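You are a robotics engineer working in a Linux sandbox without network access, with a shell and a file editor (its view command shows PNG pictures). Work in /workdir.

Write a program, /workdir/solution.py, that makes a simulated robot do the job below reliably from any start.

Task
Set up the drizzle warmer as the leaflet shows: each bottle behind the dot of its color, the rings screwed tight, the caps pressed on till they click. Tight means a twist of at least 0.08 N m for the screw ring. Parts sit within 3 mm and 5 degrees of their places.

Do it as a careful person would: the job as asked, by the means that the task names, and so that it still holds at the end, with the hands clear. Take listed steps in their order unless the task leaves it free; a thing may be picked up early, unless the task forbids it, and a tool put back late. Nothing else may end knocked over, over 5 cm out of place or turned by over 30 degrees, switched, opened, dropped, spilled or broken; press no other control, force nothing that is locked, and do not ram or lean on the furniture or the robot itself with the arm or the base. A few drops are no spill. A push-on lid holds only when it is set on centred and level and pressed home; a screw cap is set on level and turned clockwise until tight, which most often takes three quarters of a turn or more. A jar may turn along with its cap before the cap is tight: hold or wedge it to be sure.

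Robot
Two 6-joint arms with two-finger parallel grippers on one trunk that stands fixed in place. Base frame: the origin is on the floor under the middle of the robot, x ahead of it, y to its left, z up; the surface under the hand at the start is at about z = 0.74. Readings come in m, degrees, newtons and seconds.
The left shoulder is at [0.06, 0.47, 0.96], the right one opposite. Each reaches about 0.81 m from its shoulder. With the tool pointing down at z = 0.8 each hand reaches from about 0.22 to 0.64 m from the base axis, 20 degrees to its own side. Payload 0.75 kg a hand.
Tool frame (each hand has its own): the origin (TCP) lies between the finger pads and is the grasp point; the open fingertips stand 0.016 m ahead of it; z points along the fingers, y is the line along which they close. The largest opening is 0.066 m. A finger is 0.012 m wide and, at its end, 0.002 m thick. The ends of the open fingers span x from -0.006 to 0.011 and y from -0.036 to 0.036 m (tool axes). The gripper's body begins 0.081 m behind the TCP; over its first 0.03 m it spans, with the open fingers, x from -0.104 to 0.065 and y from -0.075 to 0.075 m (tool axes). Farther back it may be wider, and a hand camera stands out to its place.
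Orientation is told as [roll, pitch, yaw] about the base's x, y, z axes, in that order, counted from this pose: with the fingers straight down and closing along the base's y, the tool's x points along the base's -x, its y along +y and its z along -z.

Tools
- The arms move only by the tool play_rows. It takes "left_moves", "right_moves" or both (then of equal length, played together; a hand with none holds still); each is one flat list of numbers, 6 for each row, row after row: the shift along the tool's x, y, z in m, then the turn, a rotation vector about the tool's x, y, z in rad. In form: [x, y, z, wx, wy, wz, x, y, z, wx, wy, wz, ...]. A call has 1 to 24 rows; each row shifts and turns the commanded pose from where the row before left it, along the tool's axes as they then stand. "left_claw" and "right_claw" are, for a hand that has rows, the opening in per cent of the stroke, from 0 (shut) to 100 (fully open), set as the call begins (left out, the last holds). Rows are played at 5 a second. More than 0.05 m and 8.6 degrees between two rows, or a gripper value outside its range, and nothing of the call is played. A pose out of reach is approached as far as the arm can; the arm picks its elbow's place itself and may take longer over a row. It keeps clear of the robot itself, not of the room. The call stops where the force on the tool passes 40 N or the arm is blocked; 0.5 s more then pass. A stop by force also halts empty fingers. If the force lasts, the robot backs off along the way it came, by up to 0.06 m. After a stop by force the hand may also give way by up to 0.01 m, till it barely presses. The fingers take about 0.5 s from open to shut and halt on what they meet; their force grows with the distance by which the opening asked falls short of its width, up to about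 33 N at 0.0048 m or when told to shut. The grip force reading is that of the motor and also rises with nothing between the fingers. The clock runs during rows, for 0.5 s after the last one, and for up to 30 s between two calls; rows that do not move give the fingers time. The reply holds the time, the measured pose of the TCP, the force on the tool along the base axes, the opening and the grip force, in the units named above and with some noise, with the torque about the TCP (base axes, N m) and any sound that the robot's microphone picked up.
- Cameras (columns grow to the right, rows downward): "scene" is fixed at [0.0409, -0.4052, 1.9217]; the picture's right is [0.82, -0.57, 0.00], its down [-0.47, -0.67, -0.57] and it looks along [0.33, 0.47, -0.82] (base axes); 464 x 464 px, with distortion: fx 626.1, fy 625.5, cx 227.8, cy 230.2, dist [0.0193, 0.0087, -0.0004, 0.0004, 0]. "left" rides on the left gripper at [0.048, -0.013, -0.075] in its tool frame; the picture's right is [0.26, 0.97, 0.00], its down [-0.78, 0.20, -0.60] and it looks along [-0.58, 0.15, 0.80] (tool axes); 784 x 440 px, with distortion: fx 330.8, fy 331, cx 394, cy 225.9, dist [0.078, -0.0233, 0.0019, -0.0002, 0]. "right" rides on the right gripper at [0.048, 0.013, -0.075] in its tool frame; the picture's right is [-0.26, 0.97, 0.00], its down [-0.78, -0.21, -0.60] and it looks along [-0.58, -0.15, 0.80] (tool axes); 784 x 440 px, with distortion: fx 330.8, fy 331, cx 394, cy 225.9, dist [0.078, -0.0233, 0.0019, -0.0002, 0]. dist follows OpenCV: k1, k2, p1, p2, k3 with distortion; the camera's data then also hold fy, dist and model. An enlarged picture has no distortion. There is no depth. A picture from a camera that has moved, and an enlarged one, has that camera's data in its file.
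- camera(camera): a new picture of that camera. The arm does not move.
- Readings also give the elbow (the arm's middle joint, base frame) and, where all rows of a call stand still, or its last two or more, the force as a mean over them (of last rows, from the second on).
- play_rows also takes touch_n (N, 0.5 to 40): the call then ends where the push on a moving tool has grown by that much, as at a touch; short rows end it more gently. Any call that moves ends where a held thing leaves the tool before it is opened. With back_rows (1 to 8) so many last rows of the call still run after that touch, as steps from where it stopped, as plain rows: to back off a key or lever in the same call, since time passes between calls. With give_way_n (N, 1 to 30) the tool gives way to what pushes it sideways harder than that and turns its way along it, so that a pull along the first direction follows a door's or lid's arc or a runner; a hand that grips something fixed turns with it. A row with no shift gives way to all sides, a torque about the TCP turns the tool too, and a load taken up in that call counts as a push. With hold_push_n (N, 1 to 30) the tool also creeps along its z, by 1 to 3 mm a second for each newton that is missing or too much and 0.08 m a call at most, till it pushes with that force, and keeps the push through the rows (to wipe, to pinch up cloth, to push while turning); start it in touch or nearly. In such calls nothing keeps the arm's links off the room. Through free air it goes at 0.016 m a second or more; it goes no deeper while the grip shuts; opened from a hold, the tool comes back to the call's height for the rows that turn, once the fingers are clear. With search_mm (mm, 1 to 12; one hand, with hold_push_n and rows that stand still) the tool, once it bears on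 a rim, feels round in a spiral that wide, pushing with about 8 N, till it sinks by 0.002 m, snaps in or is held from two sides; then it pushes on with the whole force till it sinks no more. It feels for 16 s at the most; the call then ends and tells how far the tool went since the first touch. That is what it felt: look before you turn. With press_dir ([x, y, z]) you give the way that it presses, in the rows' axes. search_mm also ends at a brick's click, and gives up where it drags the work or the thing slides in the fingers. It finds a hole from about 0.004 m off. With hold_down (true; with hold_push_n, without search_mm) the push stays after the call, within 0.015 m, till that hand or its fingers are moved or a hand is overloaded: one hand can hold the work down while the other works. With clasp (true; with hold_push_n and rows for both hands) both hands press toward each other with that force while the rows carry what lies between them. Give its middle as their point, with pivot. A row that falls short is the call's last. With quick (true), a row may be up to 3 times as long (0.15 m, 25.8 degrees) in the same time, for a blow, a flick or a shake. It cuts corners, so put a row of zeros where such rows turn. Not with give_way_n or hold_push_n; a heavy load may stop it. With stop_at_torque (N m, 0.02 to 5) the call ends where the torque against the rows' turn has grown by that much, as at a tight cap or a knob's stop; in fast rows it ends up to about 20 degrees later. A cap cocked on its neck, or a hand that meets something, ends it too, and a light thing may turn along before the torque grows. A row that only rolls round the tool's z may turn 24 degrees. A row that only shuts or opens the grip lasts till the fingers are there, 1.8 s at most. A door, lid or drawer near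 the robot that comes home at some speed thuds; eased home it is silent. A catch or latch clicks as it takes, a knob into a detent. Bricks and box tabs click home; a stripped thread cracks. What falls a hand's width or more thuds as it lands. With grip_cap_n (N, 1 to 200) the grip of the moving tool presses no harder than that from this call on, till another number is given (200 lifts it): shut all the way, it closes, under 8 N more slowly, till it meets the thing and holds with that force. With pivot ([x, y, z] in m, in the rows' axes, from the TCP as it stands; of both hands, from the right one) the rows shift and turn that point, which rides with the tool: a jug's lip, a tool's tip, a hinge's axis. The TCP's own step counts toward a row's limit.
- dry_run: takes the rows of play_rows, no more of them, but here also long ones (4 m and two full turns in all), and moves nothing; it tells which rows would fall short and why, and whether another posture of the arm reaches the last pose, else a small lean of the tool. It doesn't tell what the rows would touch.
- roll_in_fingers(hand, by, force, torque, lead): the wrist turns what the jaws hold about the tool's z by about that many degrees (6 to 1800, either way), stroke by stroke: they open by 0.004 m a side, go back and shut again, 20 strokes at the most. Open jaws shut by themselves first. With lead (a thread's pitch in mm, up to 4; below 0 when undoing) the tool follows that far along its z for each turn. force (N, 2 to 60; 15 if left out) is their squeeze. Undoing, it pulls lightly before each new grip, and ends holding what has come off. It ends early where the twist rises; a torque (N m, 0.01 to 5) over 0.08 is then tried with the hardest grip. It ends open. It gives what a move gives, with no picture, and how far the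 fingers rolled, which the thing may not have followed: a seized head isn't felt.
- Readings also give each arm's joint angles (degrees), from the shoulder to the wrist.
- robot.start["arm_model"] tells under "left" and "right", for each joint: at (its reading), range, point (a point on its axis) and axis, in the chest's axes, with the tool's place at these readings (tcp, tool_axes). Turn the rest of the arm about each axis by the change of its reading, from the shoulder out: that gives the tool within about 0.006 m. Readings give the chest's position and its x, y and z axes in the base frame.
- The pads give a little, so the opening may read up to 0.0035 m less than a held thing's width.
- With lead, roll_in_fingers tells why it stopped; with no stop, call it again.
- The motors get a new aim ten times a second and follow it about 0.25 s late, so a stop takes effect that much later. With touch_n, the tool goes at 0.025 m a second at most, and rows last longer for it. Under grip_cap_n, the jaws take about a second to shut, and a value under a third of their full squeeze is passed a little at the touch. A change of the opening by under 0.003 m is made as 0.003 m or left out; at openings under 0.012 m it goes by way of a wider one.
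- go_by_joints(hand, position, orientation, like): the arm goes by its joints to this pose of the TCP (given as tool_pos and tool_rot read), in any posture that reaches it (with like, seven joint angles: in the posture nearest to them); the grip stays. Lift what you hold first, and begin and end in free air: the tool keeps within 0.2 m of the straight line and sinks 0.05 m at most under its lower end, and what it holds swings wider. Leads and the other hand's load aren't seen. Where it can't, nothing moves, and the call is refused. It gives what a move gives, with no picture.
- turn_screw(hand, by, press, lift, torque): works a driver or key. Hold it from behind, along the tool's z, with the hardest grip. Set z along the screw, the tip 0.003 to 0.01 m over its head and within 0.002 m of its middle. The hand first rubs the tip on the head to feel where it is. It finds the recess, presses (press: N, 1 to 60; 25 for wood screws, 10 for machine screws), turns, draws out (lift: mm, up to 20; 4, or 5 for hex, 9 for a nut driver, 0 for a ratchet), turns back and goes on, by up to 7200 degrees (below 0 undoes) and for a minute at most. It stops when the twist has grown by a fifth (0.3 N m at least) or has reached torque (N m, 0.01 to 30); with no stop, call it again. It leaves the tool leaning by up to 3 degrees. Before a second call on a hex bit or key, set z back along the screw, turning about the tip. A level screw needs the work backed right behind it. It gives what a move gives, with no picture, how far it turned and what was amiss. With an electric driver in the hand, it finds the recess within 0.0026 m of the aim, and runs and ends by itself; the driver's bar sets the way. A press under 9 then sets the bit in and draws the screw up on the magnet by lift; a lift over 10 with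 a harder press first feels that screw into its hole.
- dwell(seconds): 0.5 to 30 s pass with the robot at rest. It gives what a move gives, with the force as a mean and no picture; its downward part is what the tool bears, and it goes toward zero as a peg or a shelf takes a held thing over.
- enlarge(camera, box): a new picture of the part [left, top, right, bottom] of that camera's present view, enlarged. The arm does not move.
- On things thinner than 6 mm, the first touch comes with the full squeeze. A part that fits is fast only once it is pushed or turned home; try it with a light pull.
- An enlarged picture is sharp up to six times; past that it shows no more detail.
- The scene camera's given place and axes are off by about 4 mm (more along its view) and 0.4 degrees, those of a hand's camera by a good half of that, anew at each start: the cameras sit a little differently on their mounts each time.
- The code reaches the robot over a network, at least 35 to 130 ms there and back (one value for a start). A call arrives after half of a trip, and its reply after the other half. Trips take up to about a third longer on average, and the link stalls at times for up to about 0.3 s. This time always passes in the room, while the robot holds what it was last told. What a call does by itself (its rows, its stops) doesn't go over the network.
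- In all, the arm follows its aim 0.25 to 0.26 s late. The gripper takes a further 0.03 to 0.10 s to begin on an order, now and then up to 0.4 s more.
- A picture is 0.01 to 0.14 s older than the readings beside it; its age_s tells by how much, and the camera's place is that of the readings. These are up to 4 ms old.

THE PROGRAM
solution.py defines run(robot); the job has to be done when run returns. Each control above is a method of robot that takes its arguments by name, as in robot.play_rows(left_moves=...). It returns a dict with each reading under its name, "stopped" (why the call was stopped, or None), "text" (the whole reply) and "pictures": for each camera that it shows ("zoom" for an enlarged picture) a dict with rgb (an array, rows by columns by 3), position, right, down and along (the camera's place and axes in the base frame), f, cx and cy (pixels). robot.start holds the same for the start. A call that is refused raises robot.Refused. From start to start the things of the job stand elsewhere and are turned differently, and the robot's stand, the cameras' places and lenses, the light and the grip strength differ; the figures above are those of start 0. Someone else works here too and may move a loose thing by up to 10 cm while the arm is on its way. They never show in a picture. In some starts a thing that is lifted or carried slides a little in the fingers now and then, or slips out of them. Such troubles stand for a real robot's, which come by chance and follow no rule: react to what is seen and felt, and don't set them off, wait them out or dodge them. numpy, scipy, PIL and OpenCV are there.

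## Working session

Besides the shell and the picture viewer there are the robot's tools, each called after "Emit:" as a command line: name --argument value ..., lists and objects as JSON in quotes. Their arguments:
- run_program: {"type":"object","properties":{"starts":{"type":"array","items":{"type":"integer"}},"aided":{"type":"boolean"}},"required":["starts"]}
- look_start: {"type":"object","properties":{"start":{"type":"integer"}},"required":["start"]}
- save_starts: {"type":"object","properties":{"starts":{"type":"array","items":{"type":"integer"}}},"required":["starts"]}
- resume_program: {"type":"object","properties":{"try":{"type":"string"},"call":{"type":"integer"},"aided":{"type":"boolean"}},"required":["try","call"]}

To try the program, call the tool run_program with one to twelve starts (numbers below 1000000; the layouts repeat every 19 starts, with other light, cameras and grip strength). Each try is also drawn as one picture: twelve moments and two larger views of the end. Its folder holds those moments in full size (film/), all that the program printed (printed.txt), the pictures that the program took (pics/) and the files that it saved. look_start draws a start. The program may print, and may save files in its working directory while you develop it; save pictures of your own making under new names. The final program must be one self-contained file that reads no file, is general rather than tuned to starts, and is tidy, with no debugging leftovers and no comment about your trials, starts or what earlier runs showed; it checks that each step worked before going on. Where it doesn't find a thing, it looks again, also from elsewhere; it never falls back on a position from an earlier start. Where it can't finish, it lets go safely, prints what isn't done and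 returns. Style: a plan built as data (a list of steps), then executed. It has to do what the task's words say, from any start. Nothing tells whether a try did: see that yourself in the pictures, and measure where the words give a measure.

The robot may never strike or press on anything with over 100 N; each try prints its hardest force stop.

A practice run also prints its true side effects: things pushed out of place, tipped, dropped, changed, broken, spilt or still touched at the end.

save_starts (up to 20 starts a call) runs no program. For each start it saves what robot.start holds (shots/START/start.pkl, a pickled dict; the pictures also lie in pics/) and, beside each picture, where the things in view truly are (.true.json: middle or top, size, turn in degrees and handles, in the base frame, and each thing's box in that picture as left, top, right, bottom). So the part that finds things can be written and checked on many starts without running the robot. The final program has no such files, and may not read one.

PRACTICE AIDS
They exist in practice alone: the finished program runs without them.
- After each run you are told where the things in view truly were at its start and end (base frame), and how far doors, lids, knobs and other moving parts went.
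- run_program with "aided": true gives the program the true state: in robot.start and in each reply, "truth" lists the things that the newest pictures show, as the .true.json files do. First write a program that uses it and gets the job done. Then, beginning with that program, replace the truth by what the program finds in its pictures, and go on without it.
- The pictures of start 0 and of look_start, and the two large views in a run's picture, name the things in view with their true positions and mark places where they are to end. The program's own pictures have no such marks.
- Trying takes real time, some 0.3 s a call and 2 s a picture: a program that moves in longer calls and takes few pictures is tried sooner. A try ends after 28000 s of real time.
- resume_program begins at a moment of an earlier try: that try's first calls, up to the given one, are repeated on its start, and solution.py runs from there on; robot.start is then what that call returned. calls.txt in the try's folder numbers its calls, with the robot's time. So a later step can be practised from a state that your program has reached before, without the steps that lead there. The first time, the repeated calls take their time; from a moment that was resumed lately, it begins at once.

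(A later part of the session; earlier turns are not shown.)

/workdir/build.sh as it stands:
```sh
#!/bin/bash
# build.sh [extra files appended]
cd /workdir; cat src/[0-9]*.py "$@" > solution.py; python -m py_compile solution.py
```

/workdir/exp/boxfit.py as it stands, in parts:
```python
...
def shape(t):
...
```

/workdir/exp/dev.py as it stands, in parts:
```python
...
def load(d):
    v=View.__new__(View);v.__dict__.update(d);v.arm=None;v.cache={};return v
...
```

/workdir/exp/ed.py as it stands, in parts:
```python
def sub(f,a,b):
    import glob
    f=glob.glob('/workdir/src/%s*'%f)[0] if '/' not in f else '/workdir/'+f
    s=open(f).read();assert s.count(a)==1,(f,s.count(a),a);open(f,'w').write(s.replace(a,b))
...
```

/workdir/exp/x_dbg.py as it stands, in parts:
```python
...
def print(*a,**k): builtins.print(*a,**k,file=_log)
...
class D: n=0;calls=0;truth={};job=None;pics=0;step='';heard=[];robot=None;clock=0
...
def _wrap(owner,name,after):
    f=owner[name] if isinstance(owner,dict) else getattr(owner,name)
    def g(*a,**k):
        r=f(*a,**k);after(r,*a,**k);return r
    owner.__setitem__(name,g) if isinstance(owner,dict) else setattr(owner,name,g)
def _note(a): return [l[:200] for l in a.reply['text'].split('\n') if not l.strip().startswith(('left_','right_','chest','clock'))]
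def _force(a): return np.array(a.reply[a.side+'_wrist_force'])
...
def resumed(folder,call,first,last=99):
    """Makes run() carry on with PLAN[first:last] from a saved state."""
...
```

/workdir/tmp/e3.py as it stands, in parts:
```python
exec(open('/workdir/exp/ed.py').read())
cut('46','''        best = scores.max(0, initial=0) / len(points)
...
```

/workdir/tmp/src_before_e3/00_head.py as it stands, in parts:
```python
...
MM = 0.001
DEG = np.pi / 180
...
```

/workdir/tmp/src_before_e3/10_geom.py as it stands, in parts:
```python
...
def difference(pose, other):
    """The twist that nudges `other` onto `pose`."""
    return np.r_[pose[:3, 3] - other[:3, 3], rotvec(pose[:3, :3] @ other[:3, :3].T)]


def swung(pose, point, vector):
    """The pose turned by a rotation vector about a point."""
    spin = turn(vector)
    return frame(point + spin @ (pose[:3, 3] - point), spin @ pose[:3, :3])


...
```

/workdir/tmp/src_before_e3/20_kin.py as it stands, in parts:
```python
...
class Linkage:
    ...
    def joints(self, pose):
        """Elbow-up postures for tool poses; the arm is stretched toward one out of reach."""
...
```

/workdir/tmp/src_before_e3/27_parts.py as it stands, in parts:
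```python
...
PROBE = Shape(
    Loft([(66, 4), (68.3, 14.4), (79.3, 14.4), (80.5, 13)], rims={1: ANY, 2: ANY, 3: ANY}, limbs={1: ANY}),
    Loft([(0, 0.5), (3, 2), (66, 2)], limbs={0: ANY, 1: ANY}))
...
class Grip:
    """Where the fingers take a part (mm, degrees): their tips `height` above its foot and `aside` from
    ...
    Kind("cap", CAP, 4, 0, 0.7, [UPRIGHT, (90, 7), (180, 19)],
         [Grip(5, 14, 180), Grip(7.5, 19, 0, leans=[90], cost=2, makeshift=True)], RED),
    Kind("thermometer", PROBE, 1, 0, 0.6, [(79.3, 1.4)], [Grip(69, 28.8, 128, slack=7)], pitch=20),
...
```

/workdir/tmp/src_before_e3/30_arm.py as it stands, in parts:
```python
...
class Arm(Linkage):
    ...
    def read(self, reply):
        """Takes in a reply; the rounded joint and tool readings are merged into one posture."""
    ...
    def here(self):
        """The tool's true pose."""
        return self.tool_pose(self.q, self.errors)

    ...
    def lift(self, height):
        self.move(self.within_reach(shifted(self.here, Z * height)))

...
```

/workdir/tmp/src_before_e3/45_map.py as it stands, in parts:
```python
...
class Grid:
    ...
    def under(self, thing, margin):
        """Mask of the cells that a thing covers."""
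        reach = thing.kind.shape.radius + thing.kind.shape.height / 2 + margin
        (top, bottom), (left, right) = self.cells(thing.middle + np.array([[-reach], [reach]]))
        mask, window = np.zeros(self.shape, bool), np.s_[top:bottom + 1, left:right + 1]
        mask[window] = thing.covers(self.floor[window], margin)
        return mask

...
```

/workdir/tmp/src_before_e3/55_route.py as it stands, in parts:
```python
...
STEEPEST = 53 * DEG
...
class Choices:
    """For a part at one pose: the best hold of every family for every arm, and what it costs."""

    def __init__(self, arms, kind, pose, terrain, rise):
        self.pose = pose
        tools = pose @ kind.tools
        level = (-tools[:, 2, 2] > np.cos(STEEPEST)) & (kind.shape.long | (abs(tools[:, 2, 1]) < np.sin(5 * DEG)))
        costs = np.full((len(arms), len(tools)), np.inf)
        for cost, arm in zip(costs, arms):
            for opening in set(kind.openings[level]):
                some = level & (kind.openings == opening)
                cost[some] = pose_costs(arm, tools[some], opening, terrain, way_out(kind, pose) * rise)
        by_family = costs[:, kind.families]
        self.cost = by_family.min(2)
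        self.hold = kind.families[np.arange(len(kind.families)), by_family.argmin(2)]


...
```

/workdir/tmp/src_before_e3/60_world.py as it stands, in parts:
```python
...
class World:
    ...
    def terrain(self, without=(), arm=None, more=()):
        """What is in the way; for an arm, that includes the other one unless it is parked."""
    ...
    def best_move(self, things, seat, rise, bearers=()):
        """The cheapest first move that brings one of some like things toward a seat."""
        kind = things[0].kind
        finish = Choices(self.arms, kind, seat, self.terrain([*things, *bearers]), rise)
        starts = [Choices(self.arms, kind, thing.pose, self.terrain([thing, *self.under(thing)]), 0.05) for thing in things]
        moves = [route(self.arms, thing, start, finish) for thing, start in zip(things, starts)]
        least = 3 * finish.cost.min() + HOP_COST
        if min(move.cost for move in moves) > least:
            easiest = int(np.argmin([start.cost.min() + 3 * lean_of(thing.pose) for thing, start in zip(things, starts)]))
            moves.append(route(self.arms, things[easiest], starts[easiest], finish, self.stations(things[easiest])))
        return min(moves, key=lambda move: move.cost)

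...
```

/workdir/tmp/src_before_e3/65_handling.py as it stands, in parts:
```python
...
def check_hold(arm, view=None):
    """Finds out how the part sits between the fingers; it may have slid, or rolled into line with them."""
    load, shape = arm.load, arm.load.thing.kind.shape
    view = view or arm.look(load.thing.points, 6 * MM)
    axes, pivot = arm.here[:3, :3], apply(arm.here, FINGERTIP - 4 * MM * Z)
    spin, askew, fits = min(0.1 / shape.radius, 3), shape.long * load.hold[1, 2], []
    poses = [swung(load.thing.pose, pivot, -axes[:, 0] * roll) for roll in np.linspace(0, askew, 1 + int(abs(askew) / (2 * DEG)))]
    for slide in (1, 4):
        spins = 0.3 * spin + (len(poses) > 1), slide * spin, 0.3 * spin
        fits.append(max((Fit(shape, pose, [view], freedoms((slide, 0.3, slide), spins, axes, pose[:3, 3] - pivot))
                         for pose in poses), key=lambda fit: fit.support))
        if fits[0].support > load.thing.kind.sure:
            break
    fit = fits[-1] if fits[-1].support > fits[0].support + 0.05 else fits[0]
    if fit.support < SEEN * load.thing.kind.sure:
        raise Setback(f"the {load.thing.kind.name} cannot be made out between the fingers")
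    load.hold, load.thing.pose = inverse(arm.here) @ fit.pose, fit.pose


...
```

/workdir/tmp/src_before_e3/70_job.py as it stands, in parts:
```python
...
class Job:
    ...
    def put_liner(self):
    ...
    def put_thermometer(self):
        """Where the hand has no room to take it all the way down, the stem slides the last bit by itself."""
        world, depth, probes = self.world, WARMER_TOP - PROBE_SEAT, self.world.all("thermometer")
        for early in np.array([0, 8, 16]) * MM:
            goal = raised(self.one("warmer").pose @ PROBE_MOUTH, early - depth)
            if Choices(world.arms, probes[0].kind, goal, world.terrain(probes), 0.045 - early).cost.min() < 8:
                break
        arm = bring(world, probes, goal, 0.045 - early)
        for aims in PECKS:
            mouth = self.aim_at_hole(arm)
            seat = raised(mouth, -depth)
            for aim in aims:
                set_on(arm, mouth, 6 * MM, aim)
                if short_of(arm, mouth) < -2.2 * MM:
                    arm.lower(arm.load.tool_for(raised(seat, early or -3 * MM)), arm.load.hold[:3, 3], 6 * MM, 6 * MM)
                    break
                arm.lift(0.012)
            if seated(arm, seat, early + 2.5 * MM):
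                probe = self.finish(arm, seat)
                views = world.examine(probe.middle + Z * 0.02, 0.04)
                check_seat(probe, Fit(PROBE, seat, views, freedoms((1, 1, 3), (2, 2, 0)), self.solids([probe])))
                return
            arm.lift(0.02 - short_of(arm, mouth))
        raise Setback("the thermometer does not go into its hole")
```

```bash
cd /workdir && cat > tmp/e4.py <<'E'
exec(open('/workdir/exp/ed.py').read())
sub('27',"Grip(7.5, 19, 0, leans=[90], cost=2, makeshift=True)","Grip(7.5, 19, 0, leans=(-90, 90), cost=2, makeshift=True)")
sub('55','''    """For a part at one pose: the best hold of every family for every arm, and what it costs."""

    def __init__(self, arms, kind, pose, terrain, rise):
        self.pose = pose
        tools = pose @ kind.tools
        level = (-tools[:, 2, 2] > np.cos(STEEPEST)) & (kind.shape.long | (abs(tools[:, 2, 1]) < np.sin(5 * DEG)))
''','''    """For a part at one pose: the best hold of every family for every arm, and what it costs.

    The line along which the fingers close on a short part may slope by up to `slope`.
    """

    def __init__(self, arms, kind, pose, terrain, rise, slope=5 * DEG):
        self.pose = pose
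        tools = pose @ kind.tools
        slopes = abs(tools[:, 2, 1]) * (not kind.shape.long)
        level = (-tools[:, 2, 2] > np.cos(STEEPEST)) & (slopes < np.sin(slope))
''')
sub('55','''        by_family = costs[:, kind.families]
''','''        by_family = (costs + np.where(slopes > np.sin(5 * DEG), 3 + 15 * slopes, 0))[:, kind.families]
''')
sub('60','''        starts = [Choices(self.arms, kind, thing.pose, self.terrain([thing, *self.under(thing)]), 0.05) for thing in things]
''','''        starts = [Choices(self.arms, kind, thing.pose, self.terrain([thing, *self.under(thing)]), 0.05, 24 * DEG)
                  for thing in things]
''')
sub('65','''    poses = [swung(load.thing.pose, pivot, -axes[:, 0] * roll) for roll in np.linspace(0, askew, 1 + int(abs(askew) / (2 * DEG)))]
    for slide in (1, 4):
        spins = 0.3 * spin + (len(poses) > 1), slide * spin, 0.3 * spin
''','''    rolls = np.linspace(0, askew, 1 + int(abs(askew) / (2 * DEG)))
    pitches = np.array([0, -5, 5, 10] if shape is PROBE else [0]) * DEG
    poses = [swung(load.thing.pose, pivot, axes @ [-roll, pitch, 0]) for roll in rolls for pitch in pitches]
    for slide in (1, 4):
        spins = 0.3 * spin + (len(rolls) > 1), slide * spin, 0.3 * spin
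''')
sub('70','''                arm.lift(0.012)
''','''                arm.lift(0.012)
                check_hold(arm)
''')
E
python tmp/e4.py; sed -n 1,268p src/30_arm.py; sed -n '560,600p' runs/059_start21/calls.txt | cut -c1-260
```

```text
# ---------------------------------------------------------------------------------------------
# One arm: calibrated pose, motion with friction compensation, gripper and camera
# ---------------------------------------------------------------------------------------------

ROW_SHIFT, ROW_TURN, ROW_SPIN, MAX_ROWS = 0.048, 8.3 * DEG, 23 * DEG, 24
CAMERA_PLACE = np.array([0.048, -0.013, -0.075])
# Six joint offsets, four sags per unit of torque, then shift and turn of the camera and of the arm's foot.
ERROR_SPREAD = np.r_[[3 * DEG] * 6, np.array([0.02, 0.05, 0.1, 0.1]) * DEG,
                     [3 * MM] * 3, [0.3 * DEG] * 3, [2 * MM] * 3, [0.2 * DEG] * 3]
# A joint rests short of its aim by: a bias, a share of its load, and friction without and with load.
LAG_GUESS = np.array([[0, 0, 0.17, 0], [0, -0.11, 0.1, 0.08], [0, -0.09, 0.15, 0.06],
                      [0, 0, 0.1, 0], [0, 0, 0.15, 0], [0, 0, 0.15, 0]]) * DEG
LAG_SPREAD = np.array([0.1, 0.04, 0.1, 0.03]) * DEG
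LAG_NOISE = 0.12 * DEG
DROP_BIAS = np.array([0, -0.15, -0.15, 0, 0, 0]) * DEG
BLOCKED, ASTRAY = 4 * MM, 20 * MM
RUN_UP = np.array([0, 1.6, 2.2, 0, 1.2, 0]) * DEG
RUN_UP_HEIGHT, SHOULDER_SHARE = 10 * MM, 0.75


class Lag:
    """How far each joint rests short of its aim; learnt from the arm's own moves."""

    def __init__(self, linkage, bias=np.zeros(6)):
        self.linkage, self.fit = linkage, LAG_GUESS + np.outer(bias, [1, 0, 0, 0])
        self.normal, self.moment = np.tile(np.diag(LAG_SPREAD ** -2.0), (6, 1, 1)), self.fit * LAG_SPREAD ** -2.0

    def terms(self, q, ways):
        load = self.linkage.gravity(q)
        return np.c_[np.ones(6), load, ways, ways * abs(load)]

    def __call__(self, q, ways):
        return (self.terms(q, ways) * self.fit).sum(1)

    def learn(self, q, ways, lag):
        terms = self.terms(q, ways)
        for j in np.nonzero((ways != 0) & (abs(lag - self(q, ways)) < DEG))[0]:
            self.normal[j] += np.outer(terms[j], terms[j]) / LAG_NOISE ** 2
            self.moment[j] += terms[j] * lag[j] / LAG_NOISE ** 2
            self.fit[j] = np.linalg.solve(self.normal[j], self.moment[j])


class Arm(Linkage):
    def __init__(self, robot, side):
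        start, model = robot.start, robot.start["arm_model"][side]
        super().__init__(np.array(start["chest position"]).round(3) + model["point"][1])
        self.robot, self.side = robot, side
        self.mirror = mirror = 1 if side == "left" else -1
        self.signs = np.array([-mirror, 1, 1, -mirror, 1, -mirror])
        self.errors, self.finger_sights, self.table_tint = np.zeros(len(ERROR_SPREAD)), [], None
        self.load, self.parked, self.shunned = None, False, []
        self.read(start)
        self.aim = self.pose(self.q)
        picture = start["pictures"][side]
        axes = np.array([picture[k] for k in ("right", "down", "along")]).T
        self.mount = frame(CAMERA_PLACE * [1, mirror, 1], turn(rotvec(self.aim[:3, :3].T @ axes)))
        self.picture_size = np.array(picture["rgb"].shape[1::-1])
        self.lens = View(picture, self)
        self.lag, self.drop_lag, self.trim = Lag(self), Lag(self, DROP_BIAS), np.zeros(6)

    # -- state

    def read(self, reply):
        """Takes in a reply; the rounded joint and tool readings are merged into one posture."""
        self.reply = reply
        q = np.delete(reply[f"{self.side}_joint angles"], 2) * self.signs * DEG
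        axes = Rotation.from_euler("xyz", reply[f"{self.side}_tool_rot"], degrees=True).as_matrix()
        miss = difference(frame(reply[f"{self.side}_tool_pos"], axes @ DOWN), self.pose(q))
        weights = np.array([1 / (0.1 * MM)] * 3 + [1 / (0.1 * DEG)] * 3)
        slope = self.jacobian(q) * weights[:, None]
        self.q = q + np.linalg.solve(slope.T @ slope + np.eye(6) / (0.1 * DEG) ** 2, slope.T @ (miss * weights))
        self.opening = reply[f"{self.side}_width"]

    def joint_errors(self, q, errors):
        return errors[:6] + np.r_[0, errors[6:10], 0] * self.gravity(q)

    def stand(self, errors):
        return shifted(swung(np.eye(4), self.shoulder, errors[19:]), errors[16:19])

    def tool_pose(self, q, errors):
        return self.stand(errors) @ self.pose(q + self.joint_errors(q, errors))

    def camera_pose(self, q, errors):
        return self.tool_pose(q, errors) @ nudged(self.mount, errors[10:16])

    def sight_fingers(self, views):
        """Notes where the edges of the open fingers show; this pins the camera to the tool."""
        fits = [Fit(FINGERTIPS, v.tool, [v], freedoms((3, 3, 3), (0.2, 0.2, 0.2), v.tool[:3, :3])) for v in views]
        places = np.array([apply(inverse(fit.pose), view.eye) for fit, view in zip(fits, views)])
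        for fit, place in zip(fits, places):
            if fit.support > 0.6 and norm(place - np.median(places, axis=0)) < 0.6 * MM:
                outline = fit.outlines[0]
                gaps, clear = outline.nearest_edges(2)
                weights = (clear > 0.7) * (abs(gaps) < 0.8) / (0.2 * np.sqrt(len(gaps)))
                self.finger_sights.append((apply(inverse(fit.pose), outline.points),
                                           outline.normals * weights[:, None],
                                           outline.spots + gaps[:, None] * outline.normals))

    def fingertip_misses(self, errors):
        into_camera = inverse(nudged(self.mount, errors[10:16]))
        return np.concatenate([[0]] + [((self.lens.pixels(apply(into_camera, points)) - spots) * normals).sum(1)
                                       for points, normals, spots in self.finger_sights])

    @property
    def here(self):
        """The tool's true pose."""
        return self.tool_pose(self.q, self.errors)

    @property
    def twist(self):
        """The torque about the tool's z axis."""
        return abs(np.array(self.reply[f"{self.side}_wrist_torque"]) @ self.here[:3, 2])

    def readings_for(self, pose):
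        q = self.joints(inverse(self.stand(self.errors)) @ pose)
        return q - self.joint_errors(q, self.errors)

    # -- motion

    def take_reply(self, reply):
        """Takes in the reply to a move; returns False if the move was cut short."""
        self.read(reply)
        if reply["stopped"]:
            self.aim = self.pose(self.q)
        if self.load:
            self.load.follow(self)
        return not reply["stopped"]

    def play(self, aims, **options):
        """Sends the motors through these aims, one row each; returns False if the call was cut short."""
        rows, last = [], self.aim
        for pose in aims:
            twist = difference(pose, last)
            parts = int(max(norm(twist[:3]) / ROW_SHIFT, norm(twist[3:]) / ROW_TURN)) + 1
            for _ in range(parts):
                rows.append(np.r_[twist[:3] @ last[:3, :3], twist[3:] @ last[:3, :3]] / parts)
                last = nudged(last, twist / parts)
        self.aim = last
        for part in np.array_split(np.array(rows).round(7), -(-len(rows) // MAX_ROWS)):
            if not self.take_reply(self.robot.play_rows(**{f"{self.side}_moves": part.ravel().tolist()}, **options)):
                return False
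        return True

    def spin(self, angle, step=ROW_SPIN, **options):
        """Turns the tool about its own z axis; returns False if the call was cut short."""
        rows = min(int(abs(angle) / step) + 1, MAX_ROWS)
        self.aim = self.aim @ flat(0, 0, 0, angle)
        moves = [0, 0, 0, 0, 0, float(angle) / rows] * rows
        return self.take_reply(self.robot.play_rows(**{f"{self.side}_moves": moves}, **options))

    def jump(self, q):
        """Goes to a posture by the joints; afterwards the motors' aim is known exactly."""
        aim = self.pose(q)
        angles = Rotation.from_matrix(aim[:3, :3] @ DOWN).as_euler("xyz", degrees=True)
        try:
            reply = self.robot.go_by_joints(hand=self.side, position=aim[:3, 3].tolist(), orientation=angles.tolist(),
                                            like=np.insert(q * self.signs / DEG, 2, 0).tolist())
        except self.robot.Refused:
            start = self.joints(self.aim)
            return self.play([self.pose(between) for between in
                              np.linspace(start, q, int(abs(q - start).max() / (5 * DEG)) + 2)[1:]])
        self.aim = aim
        return self.take_reply(reply)

    def go(self, q):
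        """Goes to a posture by the joints, leading each by what its friction holds back."""
        return self.jump(q + self.lag(q, np.sign(q - self.q) * (RUN_UP > 0)))

    def rest(self):
        """Aims the motors at where the arm is, so that it presses on nothing."""
        self.jump(self.q + self.lag(self.q, np.zeros(6)))

    def follow(self, path, **options):
        """Follows a list of joint readings, each joint led by what its friction holds back."""
        aims, ways, anchor = [], np.zeros(6), self.q.copy()
        travel = np.ptp(np.vstack([self.q, path]), axis=0)
        for q in path:
            moved = (abs(q - anchor) > 0.03 * DEG) & (travel > 0.1 * DEG)
            ways = np.where(moved, np.sign(q - anchor), ways)
            anchor = np.where(moved, q, anchor)
            aims.append(self.pose(q + self.lag(q, ways)))
        self.play(aims, **options)
        return ways

    def line(self, start, end, pace):
        """Joint readings along a straight move that starts and ends gently."""
        twist = difference(end, start)
        rows = int(max(norm(twist[:3]) / pace, norm(twist[3:]) / (5.5 * DEG)) * 1.3) + 3
        return [self.readings_for(nudged(start, twist * s)) for s in eased(rows)]

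    def through(self, poses, pace=6 * MM, **options):
        """Goes through some poses at an even, slow pace."""
        path = []
        for last, pose in zip([self.here, *poses], poses):
            twist = difference(pose, last)
            rows = int(max(norm(twist[:3]) / pace, norm(twist[3:]) / (2.5 * DEG))) + 1
            path += [self.readings_for(nudged(last, twist * (k + 1) / rows)) for k in range(rows)]
        self.follow(path, **options)

    def lift(self, height):
        self.move(self.within_reach(shifted(self.here, Z * height)))

    def move(self, pose, pace=0.03):
        before = self.q
        ways = self.follow(self.line(self.here, pose, pace))
        self.lag.learn(self.q, np.where(abs(self.q - before) > 2.5 * DEG, ways, 0), self.joints(self.aim) - self.q)

    def slide(self, step, shares=(0.6, 0.9, 1.0), **options):
        """Shifts the motors' aim without turning it."""
        return self.play([shifted(self.aim, step * share) for share in shares], **options)

    def miss(self, pose, point):
        """From where a point of the tool is to where `pose` puts it."""
        return apply(pose, point) - apply(self.here, point)

    def drop(self, pose, top):
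        """Comes down from `top` in one brisk move, after a run-up that takes the slack out of the joints.

        The tool nods a little about what it holds, so that the shoulder, which sticks most, keeps moving.
        """
        goal, start = self.readings_for(pose), self.readings_for(top)
        slope = self.jacobian(start)
        lever = top[:3, :3] @ (self.load.hold[:3, 3] if self.load else FINGERTIP)
        sink, nod = np.linalg.solve(slope, np.c_[np.r_[-Z, 0, 0, 0], np.r_[np.cross(lever, slope[3:, 1]), slope[3:, 1]]]).T
        nod *= max(-SHOULDER_SHARE / slope[2, 1] - sink[1], 0) / max(nod[1], 0.5)
        start -= nod * min(top[2, 3] - pose[2, 3], 25 * MM)
        ways = np.where(sink + nod < 0, -1, 1) * (RUN_UP > 0)
        back = -ways * RUN_UP
        back[1] += min((RUN_UP_HEIGHT - slope[2] @ back) / slope[2, 1], 0)
        lead = self.drop_lag(goal, ways) + self.trim
        if not any(self.jump(start + back + lead) and self.jump(start + lead) for _ in range(2)):
            raise Setback(f"the {self.side} arm has met something: {self.reply['stopped']}")
        self.jump(goal + lead)
        return ways

    def settle(self, pose, top, point=np.zeros(3), tolerance=0.6 * MM, afresh=True):
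        """Drops onto a pose in free air, trimming the joints until a point of the tool lands right."""
        if afresh:
            self.trim = np.zeros(6)
        for gain in (0.9, 0.7, 0.5, 0.0):
            ways = self.drop(pose, top)
            miss = self.miss(pose, point)
            if not afresh and miss[2] < -BLOCKED:
                break
            if norm(miss) > ASTRAY or self.reply["stopped"]:
                raise Setback(f"the {self.side} arm does not get where it should")
            self.trim += gain * (self.readings_for(pose) - self.q) * (0.5 if norm(miss) < tolerance else 1)
            if miss[2] > -BLOCKED:
                self.trim += self.drop_lag(self.q, ways)
                self.drop_lag.learn(self.q, ways, self.joints(self.aim) - self.q)
                self.trim -= self.drop_lag(self.q, ways)
            if norm(miss) < tolerance:
                break

    def lower(self, pose, point=np.zeros(3), press=4 * MM, stride=4 * MM):
        """Goes down to a pose, or until the aim is `press` farther than the tool; returns the height left."""
        owed = 0.0
        while True:
            miss = self.miss(pose, point)
            if miss[2] > -0.4 * MM or owed > press:
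                return -miss[2]
            step = min(stride, max(-miss[2], 1 * MM))
            if not self.slide(np.r_[np.clip(miss[:2], -MM, MM) * (owed < press / 2), -step], (0.5, 1.0)):
                return -self.miss(pose, point)[2]
            owed = max(owed + step - (self.miss(pose, point)[2] - miss[2]), 0)

    def grip(self, opening, force=200, rows=1):
        self.play([self.aim] * rows, grip_cap_n=force,
560 680.1 s go_by_joints
561 682.2 s play_rows
562 684.0 s play_rows
563 685.5 s play_rows
564 687.7 s go_by_joints
565 688.8 s dwell
566 688.8 s camera
567 691.1 s go_by_joints
568 692.2 s go_by_joints
569 693.0 s go_by_joints
570 693.7 s go_by_joints
571 694.6 s go_by_joints
572 695.4 s go_by_joints
573 696.1 s go_by_joints
574 696.9 s go_by_joints
575 697.7 s go_by_joints
576 698.5 s go_by_joints
577 699.3 s go_by_joints
578 700.1 s go_by_joints
579 700.9 s go_by_joints
580 701.7 s go_by_joints
581 702.5 s go_by_joints
582 703.4 s go_by_joints
583 705.6 s play_rows
584 707.8 s play_rows
585 709.5 s play_rows
586 711.4 s go_by_joints
587 712.4 s dwell
588 712.5 s camera
589 714.3 s go_by_joints
590 715.4 s go_by_joints
591 716.2 s go_by_joints
592 717.0 s go_by_joints
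593 717.8 s go_by_joints
594 718.6 s go_by_joints
595 719.4 s go_by_joints
596 720.2 s go_by_joints
597 721.0 s go_by_joints
598 721.8 s go_by_joints
599 722.5 s go_by_joints
600 723.3 s go_by_joints
```

```bash
cd /workdir && cat exp/x_r.py | head -40; cat > exp/x_r.py <<'E'
D.more=200
_tip=tip_in
D.verbose=False
def tip_in(arm,rim,*a):
    D.verbose=rim
    try: _tip(arm,rim,*a)
    finally: D.verbose=False
def _v(r,a,reply):
    if D.verbose is not False and a.load:
        rim=D.verbose;p=a.here@a.load.hold
        print('      %d'%D.robot.n,'q',a.q/DEG,'aim-q',(a.joints(a.aim)-a.q)/DEG,'at',(p-rim)[:3,3]@rim[:3,:3]/MM,difference(p,rim)[3:]@rim[:3,:3]/DEG,'F',_force(a),[l for l in _note(a) if l][:2])
_wrap(Arm,'read',_v)
resumed('059_start21',524,lambda job: job.put_liner())
E
./build.sh exp/x_dbg.py exp/x_r.py
```

```text
def _tell(r,a,*x,**k):
    if D.tell:
        a.look();print('     tip',apply(a.here,FINGERTIP)/MM,'over',(a.aim-a.here)[:3,3]/MM,'open %.1f'%(a.opening/MM),'F',_force(a),[(t['centre'],t['yaw'],t['tilt']) for t in D.truth if t['name']=='drizzle warmer'])
D.tell=False
for n in('play','rest','lift'): _wrap(Arm,n,_tell)
def test(job):
    D.tell=True;work_off(job,PLAN[1:2]);D.tell=False
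D.more=200
resumed('048_start15',138,test)
```

Emit:
resume_program --try "059_start21" --call 524 --aided true

```text
start 21: the program ran to its end; ended at 757 s after 108 calls; force stops 2, the hardest at 40 N; side effects: ww liner is still touched; picture: runs/060_start21/film.png
truly, at the start (base frame, m): drizzle warmer middle [0.611, 0.174, 0.765], turned -103.0 degrees; warmer liner middle [0.474, 0.207, 0.763], turned -93.0 degrees; warmer cover middle [0.361, 0.216, 0.746], turned -84.0 degrees; pink candy bottle middle [0.512, 0.404, 0.795], turned -82.0 degrees; piping nozzle middle [0.544, -0.175, 0.756], turned 97.0 degrees; white candy bottle middle [0.416, 0.409, 0.795], turned -77.0 degrees; piping nozzle middle [0.329, -0.038, 0.756], turned 142.0 degrees; chocolate bottle middle [0.457, 0.471, 0.795], turned -85.0 degrees; piping nozzle middle [0.443, 0.052, 0.756], turned -176.0 degrees; blue candy bottle middle [0.337, 0.392, 0.795], turned -88.0 degrees; piping nozzle middle [0.652, -0.077, 0.756], turned -81.0 degrees; candy thermometer middle [0.43, 0.535, 0.749], turned -72.0 degrees; screw ring middle [0.357, 0.022, 0.747], turned -79.0 degrees; tip cap middle [0.486, -0.209, 0.749], turned -74.0 degrees; screw ring middle [0.414, -0.035, 0.747], turned -79.0 degrees; tip cap middle [0.448, -0.17, 0.749], turned -90.0 degrees
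truly, at the end (base frame, m): drizzle warmer middle [0.591, 0.183, 0.765], turned -102.0 degrees; warmer liner middle [0.596, 0.186, 0.875], turned -102.0 degrees; warmer cover middle [0.361, 0.216, 0.746], turned -84.0 degrees; pink candy bottle middle [0.512, 0.404, 0.795], turned -82.0 degrees; piping nozzle middle [0.544, -0.175, 0.756], turned 97.0 degrees; white candy bottle middle [0.416, 0.409, 0.795], turned -77.0 degrees; piping nozzle middle [0.329, -0.038, 0.756], turned 142.0 degrees; chocolate bottle middle [0.457, 0.471, 0.795], turned -85.0 degrees; piping nozzle middle [0.443, 0.052, 0.756], turned -176.0 degrees; blue candy bottle middle [0.337, 0.392, 0.795], turned -88.0 degrees; piping nozzle middle [0.652, -0.077, 0.756], turned -81.0 degrees; candy thermometer middle [0.43, 0.535, 0.749], turned -72.0 degrees; screw ring middle [0.357, 0.022, 0.747], turned -79.0 degrees; tip cap middle [0.486, -0.209, 0.749], turned -74.0 degrees; screw ring middle [0.414, -0.035, 0.747], turned -79.0 degrees; tip cap middle [0.448, -0.17, 0.749], turned -90.0 degrees
```

```bash
cd /workdir && cut -c1-330 runs/060_start21/log.txt | grep -v check_hold
```

```text
  take liner left [ 469.0  209.5  762.6] lean 0 pitch 7 * cost 6.8 -> seat call 524
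    f1 take liner sup 0.93 sh 0.63 d [ 0.2  1.1  0.2] [ 0.0  0.0  0.1]
    took 50.9 off [ 0.2  0.0  0.0]
    f9 sight warmer sup 0.95 sh 0.31 d [-0.5  0.2 -0.1] [ 0.0  0.0 -0.1]
    ! 546 left stopped (left hand): the force on the tool passed its limit at 40 N (the readings are from
      546 q [-26.4  57.3  39.2  -6.7  69.8  78.2] aim-q [ -0.1 -10.0  11.8  -0.7 -12.7   1.0] at [-0.5 -5.9  9.1] [ 2.6 -0.5 -0.5] F [-23.2  10.6  -1.8] ['stops so far: 1, the hardest at 40 N', 'stopped (left hand): the force on the tool passed its limit at 40 N (the readings are from after the stop); the commanded pose is now t
      547 q [-26.4  50.0  51.0  -7.1  57.5  79.0] aim-q [-0.1 -2.7 -0.0 -0.3 -0.5  0.2] at [  1.9   5.9  29.0] [10.1 -2.3  0.0] F [ 26.6 -12.9  -4.4] ['stops so far: 1, the hardest at 40 N']
      548 q [-26.4  50.1  53.0  -7.4  56.4  79.2] aim-q [-0.1 -1.2  0.3  0.0 -0.5  0.0] at [  1.5   0.3  17.3] [ 9.2 -2.3  0.1] F [ 8.5 -4.4  0.1] ['stops so far: 1, the hardest at 40 N']
      549 q [-26.4  50.3  54.2  -7.6  54.6  79.5] aim-q [-0.1 -0.5 -0.2  0.1 -0.4 -0.1] at [ 1.7  0.2  9.0] [ 9.5 -2.4 -0.0] F [ 3.1 -1.8  3.0] ['stops so far: 1, the hardest at 40 N']
      550 q [-26.4  49.9  51.9  -7.2  56.8  79.2] aim-q [-0.2 -2.7 -1.1 -0.1  0.2 -0.1] at [  2.0   4.7  25.8] [10.1 -2.4 -0.1] F [ 2.9 -1.0 -9.8] ['stops so far: 1, the hardest at 40 N']
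      551 q [-26.4  50.0  52.8  -7.4  56.3  79.2] aim-q [-0.2 -1.2  0.2  0.1 -0.6 -0.2] at [  1.9   1.6  19.8] [ 9.6 -2.4  0.0] F [ 9.7 -4.2  1.0] ['stops so far: 1, the hardest at 40 N']
      552 q [-26.4  50.2  54.0  -7.3  54.5  79.3] aim-q [-0.1 -0.5 -0.2 -0.1 -0.3 -0.0] at [  1.5   2.5  12.1] [10.0 -2.3  0.1] F [ 3.3 -1.7  3.8] ['stops so far: 1, the hardest at 40 N']
      553 q [-26.4  49.9  52.0  -7.4  56.8  79.2] aim-q [-0.2 -2.6 -1.2 -0.0  0.2 -0.1] at [  2.8   4.1  25.8] [10.0 -2.5 -0.0] F [  1.3  -1.3 -10.3] ['stops so far: 1, the hardest at 40 N']
      554 q [-26.4  49.9  53.0  -7.5  56.1  79.2] aim-q [-0.1 -1.1 -0.1  0.1 -0.3 -0.1] at [  2.8   1.4  19.6] [ 9.6 -2.5  0.1] F [ 8.3 -3.6  0.8] ['stops so far: 1, the hardest at 40 N']
      555 q [-26.4  50.2  54.1  -7.5  54.3  79.2] aim-q [-0.1 -0.4 -0.4 -0.1 -0.1  0.1] at [  2.3   2.4  12.0] [10.1 -2.5  0.2] F [ 3.4 -1.0  3.5] ['stops so far: 1, the hardest at 40 N']
      556 q [-26.5  49.8  52.1  -7.4  56.7  79.2] aim-q [-0.1 -2.6 -1.3 -0.1  0.2 -0.0] at [  3.3   3.8  25.6] [10.0 -2.5 -0.1] F [ 2.4 -0.4 -9.3] ['stops so far: 1, the hardest at 40 N']
      557 q [-26.5  49.9  52.9  -7.3  56.2  79.2] aim-q [-0.1 -1.2  0.1 -0.2 -0.5  0.0] at [  2.4   1.6  19.8] [ 9.7 -2.3 -0.1] F [ 9.4 -4.4  2.9] ['stops so far: 1, the hardest at 40 N']
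      558 q [-26.5  50.7  54.7  -7.4  53.3  79.5] aim-q [-0.1 -0.4 -0.5 -0.3 -0.0  0.0] at [ 1.8  1.9  3.7] [10.0 -2.3 -0.0] F [ 3.0 -1.2  3.5] ['stops so far: 1, the hardest at 40 N']
      559 q [-26.4  64.4  28.1  -6.4  76.0  77.0] aim-q [ 0.4  0.7 -3.4 -0.3  2.2 -0.1] at [ 0.4 -2.3 -7.5] [ 0.4  0.1 -0.0] F [-20.9   8.4  -2.4] ["left joints allow a turn about the tool's z of: [90.0, -250.0]", 'stops so far: 1, the hardest at 40 N']
      560 q [-26.3  66.5  24.9  -6.4  77.5  76.9] aim-q [ 0.2  0.5 -2.7 -0.2  1.3 -0.2] at [ -0.0  -1.1 -12.9] [-0.0  0.1  0.0] F [-23.0  10.4   0.4] ["left joints allow a turn about the tool's z of: [90.0, -250.0]", 'stops so far: 1, the hardest at 40 N']
    tip_in [ -1.1   0.3 -12.9] [ 0.1 -0.0  0.0] F [-23.0  10.4   0.4]
    lower miss [ 0.5 -0.1 -7.5] F [-22.4   9.8   8.5]
    f14 sight warmer sup 0.96 sh 0.35 d [ 0.1  0.5  0.1] [ 0.0  0.0  0.2]
      567 q [-25.9  56.2  37.5  -8.3  70.6  78.8] aim-q [-0.0 -2.8  0.1 -0.1 -0.5 -0.1] at [  3.2   5.1  30.0] [10.5 -2.5 -0.3] F [ 31.8 -15.2  -2.7] ['stops so far: 1, the hardest at 40 N']
      568 q [-25.9  56.2  40.4  -8.2  68.9  78.7] aim-q [-0.0 -1.2 -0.6 -0.3 -0.0  0.0] at [ 1.0 -0.5 14.4] [ 9.4 -2.1 -0.0] F [-10.9   5.9  -2.3] ['stops so far: 1, the hardest at 40 N']
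      569 q [-25.9  56.3  41.3  -8.4  67.2  78.9] aim-q [-0.0 -0.4 -0.9 -0.1  0.4 -0.1] at [ 2.1  1.3  8.6] [ 9.9 -2.4  0.0] F [ 5.1 -3.7  2.2] ['stops so far: 1, the hardest at 40 N']
      570 q [-25.9  56.1  37.8  -8.2  70.6  78.5] aim-q [-0.0 -2.7 -0.9 -0.3  0.0  0.2] at [  2.4   4.1  29.4] [10.2 -2.4 -0.0] F [ 0.7  0.0 -9.1] ['stops so far: 1, the hardest at 40 N']
      571 q [-25.9  56.3  39.1  -8.3  69.7  78.6] aim-q [-0.0 -1.2 -0.0 -0.2 -0.3  0.0] at [  2.3   1.7  20.6] [ 9.7 -2.3 -0.0] F [12.9 -6.3  1.3] ['stops so far: 1, the hardest at 40 N']
      572 q [-25.9  56.5  40.0  -8.5  68.3  78.8] aim-q [ 0.0 -0.5 -0.3 -0.1 -0.1  0.0] at [  3.0   2.5  14.1] [10.0 -2.5  0.0] F [ 3.4 -1.9  2.8] ['stops so far: 1, the hardest at 40 N']
      573 q [-25.9  56.1  38.6  -8.4  69.9  78.6] aim-q [-0.0 -2.7 -1.3 -0.1  0.4  0.1] at [  2.9   3.4  25.6] [10.2 -2.5 -0.0] F [ 2.8 -1.3 -8.2] ['stops so far: 1, the hardest at 40 N']
      574 q [-25.9  56.2  39.4  -8.3  69.5  78.6] aim-q [-0.0 -1.3  0.0 -0.2 -0.4  0.1] at [  1.8   0.8  18.9] [ 9.6 -2.3  0.0] F [12.9 -6.3  1.0] ['stops so far: 1, the hardest at 40 N']
      575 q [-25.9  56.3  40.7  -8.3  67.7  78.8] aim-q [ 0.0 -0.4 -0.6 -0.3  0.2  0.1] at [  2.0   2.6  12.2] [10.1 -2.3  0.0] F [ 5.7 -3.0  2.3] ['stops so far: 1, the hardest at 40 N']
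      576 q [-25.9  56.0  38.5  -8.5  70.1  78.8] aim-q [ 0.0 -2.9 -0.7 -0.1 -0.2 -0.0] at [  3.6   2.8  26.6] [10.1 -2.6 -0.3] F [ 4.1 -2.9 -9.3] ['stops so far: 1, the hardest at 40 N']
      577 q [-25.9  56.0  39.8  -8.6  69.2  79.0] aim-q [ 0.0 -1.3  0.2  0.0 -0.5 -0.2] at [  3.3   0.7  19.4] [ 9.7 -2.6 -0.3] F [11.5 -5.4  1.0] ['stops so far: 1, the hardest at 40 N']
      578 q [-25.8  56.5  41.8  -8.5  66.4  79.0] aim-q [-0.0 -0.1 -1.0 -0.2  0.3  0.0] at [ 2.3  2.0  5.0] [10.1 -2.5  0.0] F [ 4.8 -1.3  2.6] ['stops so far: 1, the hardest at 40 N']
      579 q [-25.5  67.8  14.6  -7.6  89.5  76.3] aim-q [ 0.1  3.4 -3.0 -0.4  1.2 -0.2] at [-6.5 -9.8 24.8] [ 3.1 -0.4  0.2] F [-22.2  10.3  13.0] ["left joints allow a turn about the tool's z of: [90.0, -250.0]", 'stops so far: 1, the hardest at 40 N']
      580 q [-25.8  67.8  16.6  -7.7  87.7  76.4] aim-q [-0.1  4.1 -5.0 -0.3  2.1 -0.3] at [ -2.5 -10.7  14.1] [ 2.8 -0.5  0.0] F [-31.3  14.9  11.9] ["left joints allow a turn about the tool's z of: [90.0, -250.0]", 'stops so far: 1, the hardest at 40 N']
    tip_in [-9.9  4.8 14.1] [-1.1 -2.6  0.0] F [-31.3  14.9  11.9]
    f16 sight warmer sup 0.85 sh 0.28 d [-4.9  1.5 -0.2] [ 0.0  0.0 -0.1]
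      586 q [-25.7  54.4  40.7  -9.1  69.2  79.8] aim-q [-0.0 -3.0  0.3 -0.0 -0.7 -0.3] at [  3.6   6.0  31.2] [10.5 -2.6 -0.5] F [ 31.7 -14.6  -3.2] ['stops so far: 1, the hardest at 40 N']
      587 q [-25.7  54.4  44.0  -8.9  67.0  79.6] aim-q [-0.0 -1.4 -0.8 -0.2  0.3 -0.1] at [ 1.3 -0.0 12.9] [ 9.4 -2.2 -0.0] F [16.1 -7.8 -1.4] ['stops so far: 1, the hardest at 40 N']
      588 q [-25.7  54.5  44.7  -9.2  65.8  79.9] aim-q [-0.0 -0.5 -0.8  0.0  0.2 -0.2] at [ 2.4  1.5  9.6] [ 9.9 -2.5 -0.1] F [ 6.4 -3.0  2.5] ['stops so far: 1, the hardest at 40 N']
      589 q [-25.7  53.8  42.4  -9.1  68.2  79.6] aim-q [-0.0 -2.4 -1.7  0.0  0.6 -0.3] at [  3.1   3.7  28.2] [10.3 -2.6 -0.2] F [ 2.8 -1.3 -8.9] ['stops so far: 1, the hardest at 40 N']
      590 q [-25.7  54.0  43.4  -8.9  67.6  79.3] aim-q [-0.0 -0.9 -0.5 -0.2  0.0  0.1] at [  1.7   1.6  21.3] [ 9.9 -2.3  0.2] F [10.2 -4.4  2.0] ['stops so far: 1, the hardest at 40 N']
      591 q [-25.7  54.6  44.2  -9.1  66.5  79.3] aim-q [-0.1 -0.6 -0.7 -0.1 -0.2  0.3] at [  1.8   0.6  10.4] [ 9.5 -2.4  0.4] F [-17.3   8.2  -1.2] ['stops so far: 1, the hardest at 40 N']
      592 q [-25.7  54.1  41.6  -9.1  68.7  79.6] aim-q [-0.1 -2.8 -0.9 -0.1 -0.1  0.0] at [  3.4   4.8  29.7] [10.4 -2.6 -0.3] F [ 2.2 -0.9 -8.5] ['stops so far: 1, the hardest at 40 N']
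      593 q [-25.7  54.2  42.7  -9.1  67.8  79.7] aim-q [-0.1 -1.3  0.2 -0.1 -0.4 -0.0] at [  2.5   3.4  22.3] [10.1 -2.4 -0.2] F [ 6.8 -3.8  0.1] ['stops so far: 1, the hardest at 40 N']
      594 q [-25.7  54.3  44.0  -9.0  66.1  79.9] aim-q [-0.1 -0.5 -0.5 -0.2 -0.1 -0.0] at [  2.3   3.7  14.7] [10.4 -2.4 -0.2] F [ 5.3 -3.3  3.0] ['stops so far: 1, the hardest at 40 N']
      595 q [-25.8  53.8  42.6  -9.2  67.8  79.7] aim-q [-0.1 -2.5 -1.8 -0.0  0.8 -0.1] at [  3.8   4.4  27.4] [10.5 -2.7 -0.2] F [ 2.6 -0.2 -9.1] ['stops so far: 1, the hardest at 40 N']
      596 q [-25.7  53.9  43.6  -9.1  67.3  79.7] aim-q [-0.1 -0.9 -0.6 -0.1  0.1 -0.1] at [  2.6   1.6  20.9] [10.0 -2.5 -0.1] F [10.4 -5.0  0.8] ['stops so far: 1, the hardest at 40 N']
      597 q [-25.8  54.8  44.0  -9.0  66.6  79.7] aim-q [-0.0 -0.9 -0.4 -0.3 -0.5  0.1] at [ 2.0  0.3  9.1] [ 9.4 -2.2 -0.1] F [-23.5  10.3  -1.4] ['stops so far: 1, the hardest at 40 N']
    settle left [ 1.5 -1.2  2.5]
      598 q [-25.8  54.1  41.8  -8.8  68.5  79.3] aim-q [-0.0 -2.9 -0.5 -0.5 -0.3  0.4] at [  2.6   4.8  28.9] [10.4 -2.4 -0.0] F [ 1.6 -0.3 -8.0] ['stops so far: 1, the hardest at 40 N']
      599 q [-25.8  54.1  43.9  -9.0  67.1  79.5] aim-q [-0.0 -1.4 -0.4 -0.2 -0.1  0.2] at [  2.2   0.9  17.3] [ 9.8 -2.3  0.0] F [14.4 -7.6 -0.5] ['stops so far: 1, the hardest at 40 N']
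      600 q [-25.8  54.8  44.6  -9.3  65.1  79.8] aim-q [-0.0 -0.5 -0.3 -0.1 -0.1  0.1] at [ 3.4  3.5  6.8] [10.3 -2.6  0.1] F [ 3.7 -2.0  3.0] ['stops so far: 1, the hardest at 40 N']
      601 q [-25.4  67.7  15.0  -8.3  89.3  76.9] aim-q [ 0.1  3.5 -3.5 -0.2  1.4 -0.5] at [-3.7 -5.9 22.7] [ 2.8 -0.5 -0.1] F [-27.6  13.8  13.3] ["left joints allow a turn about the tool's z of: [90.0, -250.0]", 'stops so far: 1, the hardest at 40 N']
    ! 602 left stopped in row 6 (left hand): the force on the tool passed its limit at 40 N (the readings
      602 q [-25.3  67.6  20.2  -8.4  85.3  77.1] aim-q [-0.5  4.3 -8.7 -0.2  4.6 -0.7] at [-5.3 -7.9 -3.4] [ 1.8 -0.3  0.4] F [19.7 -8.7 -2.6] ["left joints allow a turn about the tool's z of: [90.0, -250.0]", 'stops so far: 2, the hardest at 40 N']
    tip_in [-6.5  6.9 -3.4] [-0.7 -1.6  0.4] F [19.7 -8.7 -2.6]
    f19 sight warmer sup 0.98 sh 0.29 d [-8.4  3.9 -0.2] [ 0.0  0.0  0.8]
      608 q [-27.1  51.3  44.6  -3.3  68.7  75.7] aim-q [-0.1 -2.7  0.4 -0.2 -0.4  0.2] at [  2.6   9.1  35.1] [11.1 -2.6  0.2] F [ 27.4 -13.9  -2.5] ['stops so far: 2, the hardest at 40 N']
      609 q [-27.1  51.3  47.1  -3.5  67.5  75.7] aim-q [-0.1 -1.1  0.0 -0.0 -0.4  0.2] at [  1.5   1.6  20.6] [ 9.7 -2.4  0.3] F [10.4 -3.7  1.7] ['stops so far: 2, the hardest at 40 N']
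      610 q [-27.1  51.6  48.1  -3.6  65.8  75.9] aim-q [-0.1 -0.4 -0.3  0.1 -0.1  0.1] at [  2.3   3.0  13.5] [10.1 -2.6  0.2] F [ 3.7 -2.7  3.7] ['stops so far: 2, the hardest at 40 N']
      611 q [-27.1  51.3  46.2  -3.5  68.1  76.1] aim-q [-0.2 -2.9 -0.8  0.0 -0.2 -0.1] at [  2.2   4.1  26.3] [10.2 -2.5 -0.1] F [ 3.1 -0.4 -9.1] ['stops so far: 2, the hardest at 40 N']
      612 q [-27.2  51.2  47.7  -3.3  66.9  76.0] aim-q [-0.1 -1.2 -0.1 -0.1 -0.2 -0.0] at [  1.4   1.6  18.4] [ 9.9 -2.3 -0.1] F [13.3 -5.0  0.3] ['stops so far: 2, the hardest at 40 N']
      613 q [-27.2  51.9  49.1  -3.5  64.6  76.0] aim-q [-0.1 -0.3 -0.6  0.0  0.0  0.0] at [ 2.5  2.5  5.2] [10.1 -2.5  0.0] F [ 3.6 -2.4  3.3] ['stops so far: 2, the hardest at 40 N']
      614 q [-26.9  67.8  16.7  -3.5  90.0  75.3] aim-q [ 0.1  2.7 -5.1 -0.2  2.5 -0.4] at [-1.9 -4.6  5.7] [ 1.5 -0.3 -0.1] F [-9.1  4.3  5.7] ["left joints allow a turn about the tool's z of: [100.0, -250.0]", 'stops so far: 2, the hardest at 40 N']
      615 q [-26.8  67.8  14.8  -3.5  90.4  75.2] aim-q [-0.1  3.3 -3.2 -0.1  1.3 -0.2] at [-0.8  1.0 16.0] [ 2.9 -0.7  0.0] F [-16.4   8.4  13.5] ["left joints allow a turn about the tool's z of: [100.0, -250.0]", 'stops so far: 2, the hardest at 40 N']
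    tip_in [  1.1   0.6  16.0] [-1.3 -2.7  0.0] F [-16.4   8.4  13.5]
    f21 sight warmer sup 0.97 sh 0.31 d [-4.3  2.3 -0.2] [ 0.0  0.0  0.2]
      621 q [-27.1  49.8  47.5  -3.1  67.5  75.6] aim-q [-0.2 -2.6  0.0  0.1 -0.3 -0.1] at [  2.3   8.8  34.6] [10.9 -2.8  0.1] F [ 27.5 -13.2  -2.6] ['stops so far: 2, the hardest at 40 N']
      622 q [-27.2  49.8  49.7  -3.0  66.4  75.5] aim-q [-0.1 -1.0  0.0 -0.0 -0.4 -0.0] at [  1.2   2.5  22.0] [ 9.9 -2.4  0.1] F [ 8.7 -4.0  2.1] ['stops so far: 2, the hardest at 40 N']
      623 q [-27.2  50.0  51.0  -3.0  64.5  75.5] aim-q [-0.1 -0.3 -0.6 -0.1  0.2  0.1] at [  1.3   3.3  13.4] [10.3 -2.5  0.2] F [ 3.0 -0.6  3.5] ['stops so far: 2, the hardest at 40 N']
      624 q [-27.3  50.0  47.9  -3.0  67.8  75.6] aim-q [-0.2 -2.6 -0.6 -0.1 -0.3 -0.0] at [  2.9   4.6  29.6] [10.1 -2.5 -0.1] F [-1.1  1.2 -8.1] ['stops so far: 2, the hardest at 40 N']
      625 q [-27.4  50.1  49.4  -2.9  66.7  75.6] aim-q [-0.1 -1.1  0.2 -0.2 -0.4 -0.0] at [  2.4   1.7  20.5] [ 9.7 -2.3 -0.2] F [ 9.0 -4.1  0.6] ['stops so far: 2, the hardest at 40 N']
      626 q [-27.4  50.6  50.1  -3.0  65.5  75.6] aim-q [-0.1 -0.6  0.1 -0.1 -0.6 -0.0] at [  3.0   1.6  12.1] [ 9.6 -2.3 -0.2] F [ 3.4 -2.2  3.0] ['stops so far: 2, the hardest at 40 N']
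      627 q [-27.4  49.9  48.7  -2.9  67.0  75.5] aim-q [-0.0 -2.9 -0.7 -0.2 -0.1  0.0] at [  3.6   4.3  26.3] [10.2 -2.4 -0.2] F [ 1.2 -1.7 -9.1] ['stops so far: 2, the hardest at 40 N']
      628 q [-27.4  50.0  50.1  -3.0  66.2  75.5] aim-q [-0.0 -1.4  0.0 -0.1 -0.5  0.0] at [  3.0   0.2  17.4] [ 9.5 -2.3 -0.1] F [10.9 -6.2  1.0] ['stops so far: 2, the hardest at 40 N']
      629 q [-27.4  50.9  51.7  -3.0  63.7  75.7] aim-q [-0.0 -0.6 -0.6 -0.1 -0.1 -0.1] at [ 2.8  0.4  1.2] [ 9.6 -2.3 -0.2] F [-10.7   5.8   1.2] ['stops so far: 2, the hardest at 40 N']
      630 q [-27.0  67.8  17.1  -3.1  90.0  75.2] aim-q [ 0.3  2.6 -5.5 -0.2  2.7 -0.3] at [-1.4 -1.0  3.4] [ 1.2 -0.2 -0.2] F [-21.5  10.8   4.9] ["left joints allow a turn about the tool's z of: [100.0, -250.0]", 'stops so far: 2, the hardest at 40 N']
      631 q [-26.9  67.8  15.3  -3.1  90.2  75.0] aim-q [-0.2  3.3 -3.7 -0.1  1.7 -0.3] at [-0.8  4.9 12.8] [ 2.7 -0.6  0.1] F [-19.6  10.5  11.2] ["left joints allow a turn about the tool's z of: [100.0, -250.0]", 'stops so far: 2, the hardest at 40 N']
    tip_in [ 5.0 -0.2 12.8] [-1.2 -2.5  0.1] F [-19.6  10.5  11.2]
Traceback (most recent call last):
  File "solution.py", line 2933, in run
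    if callable(first): first(job)
                        ~~~~~^^^^^
  File "solution.py", line 2949, in <lambda>
    resumed('059_start21',524,lambda job: job.put_liner())
                                          ~~~~~~~~~~~~~^^
  File "solution.py", line 2465, in put_liner
    raise Setback("the liner does not go into the well")
<run_path>.Setback: the liner does not go into the well

calls 632 clock 756.9 real 95
```

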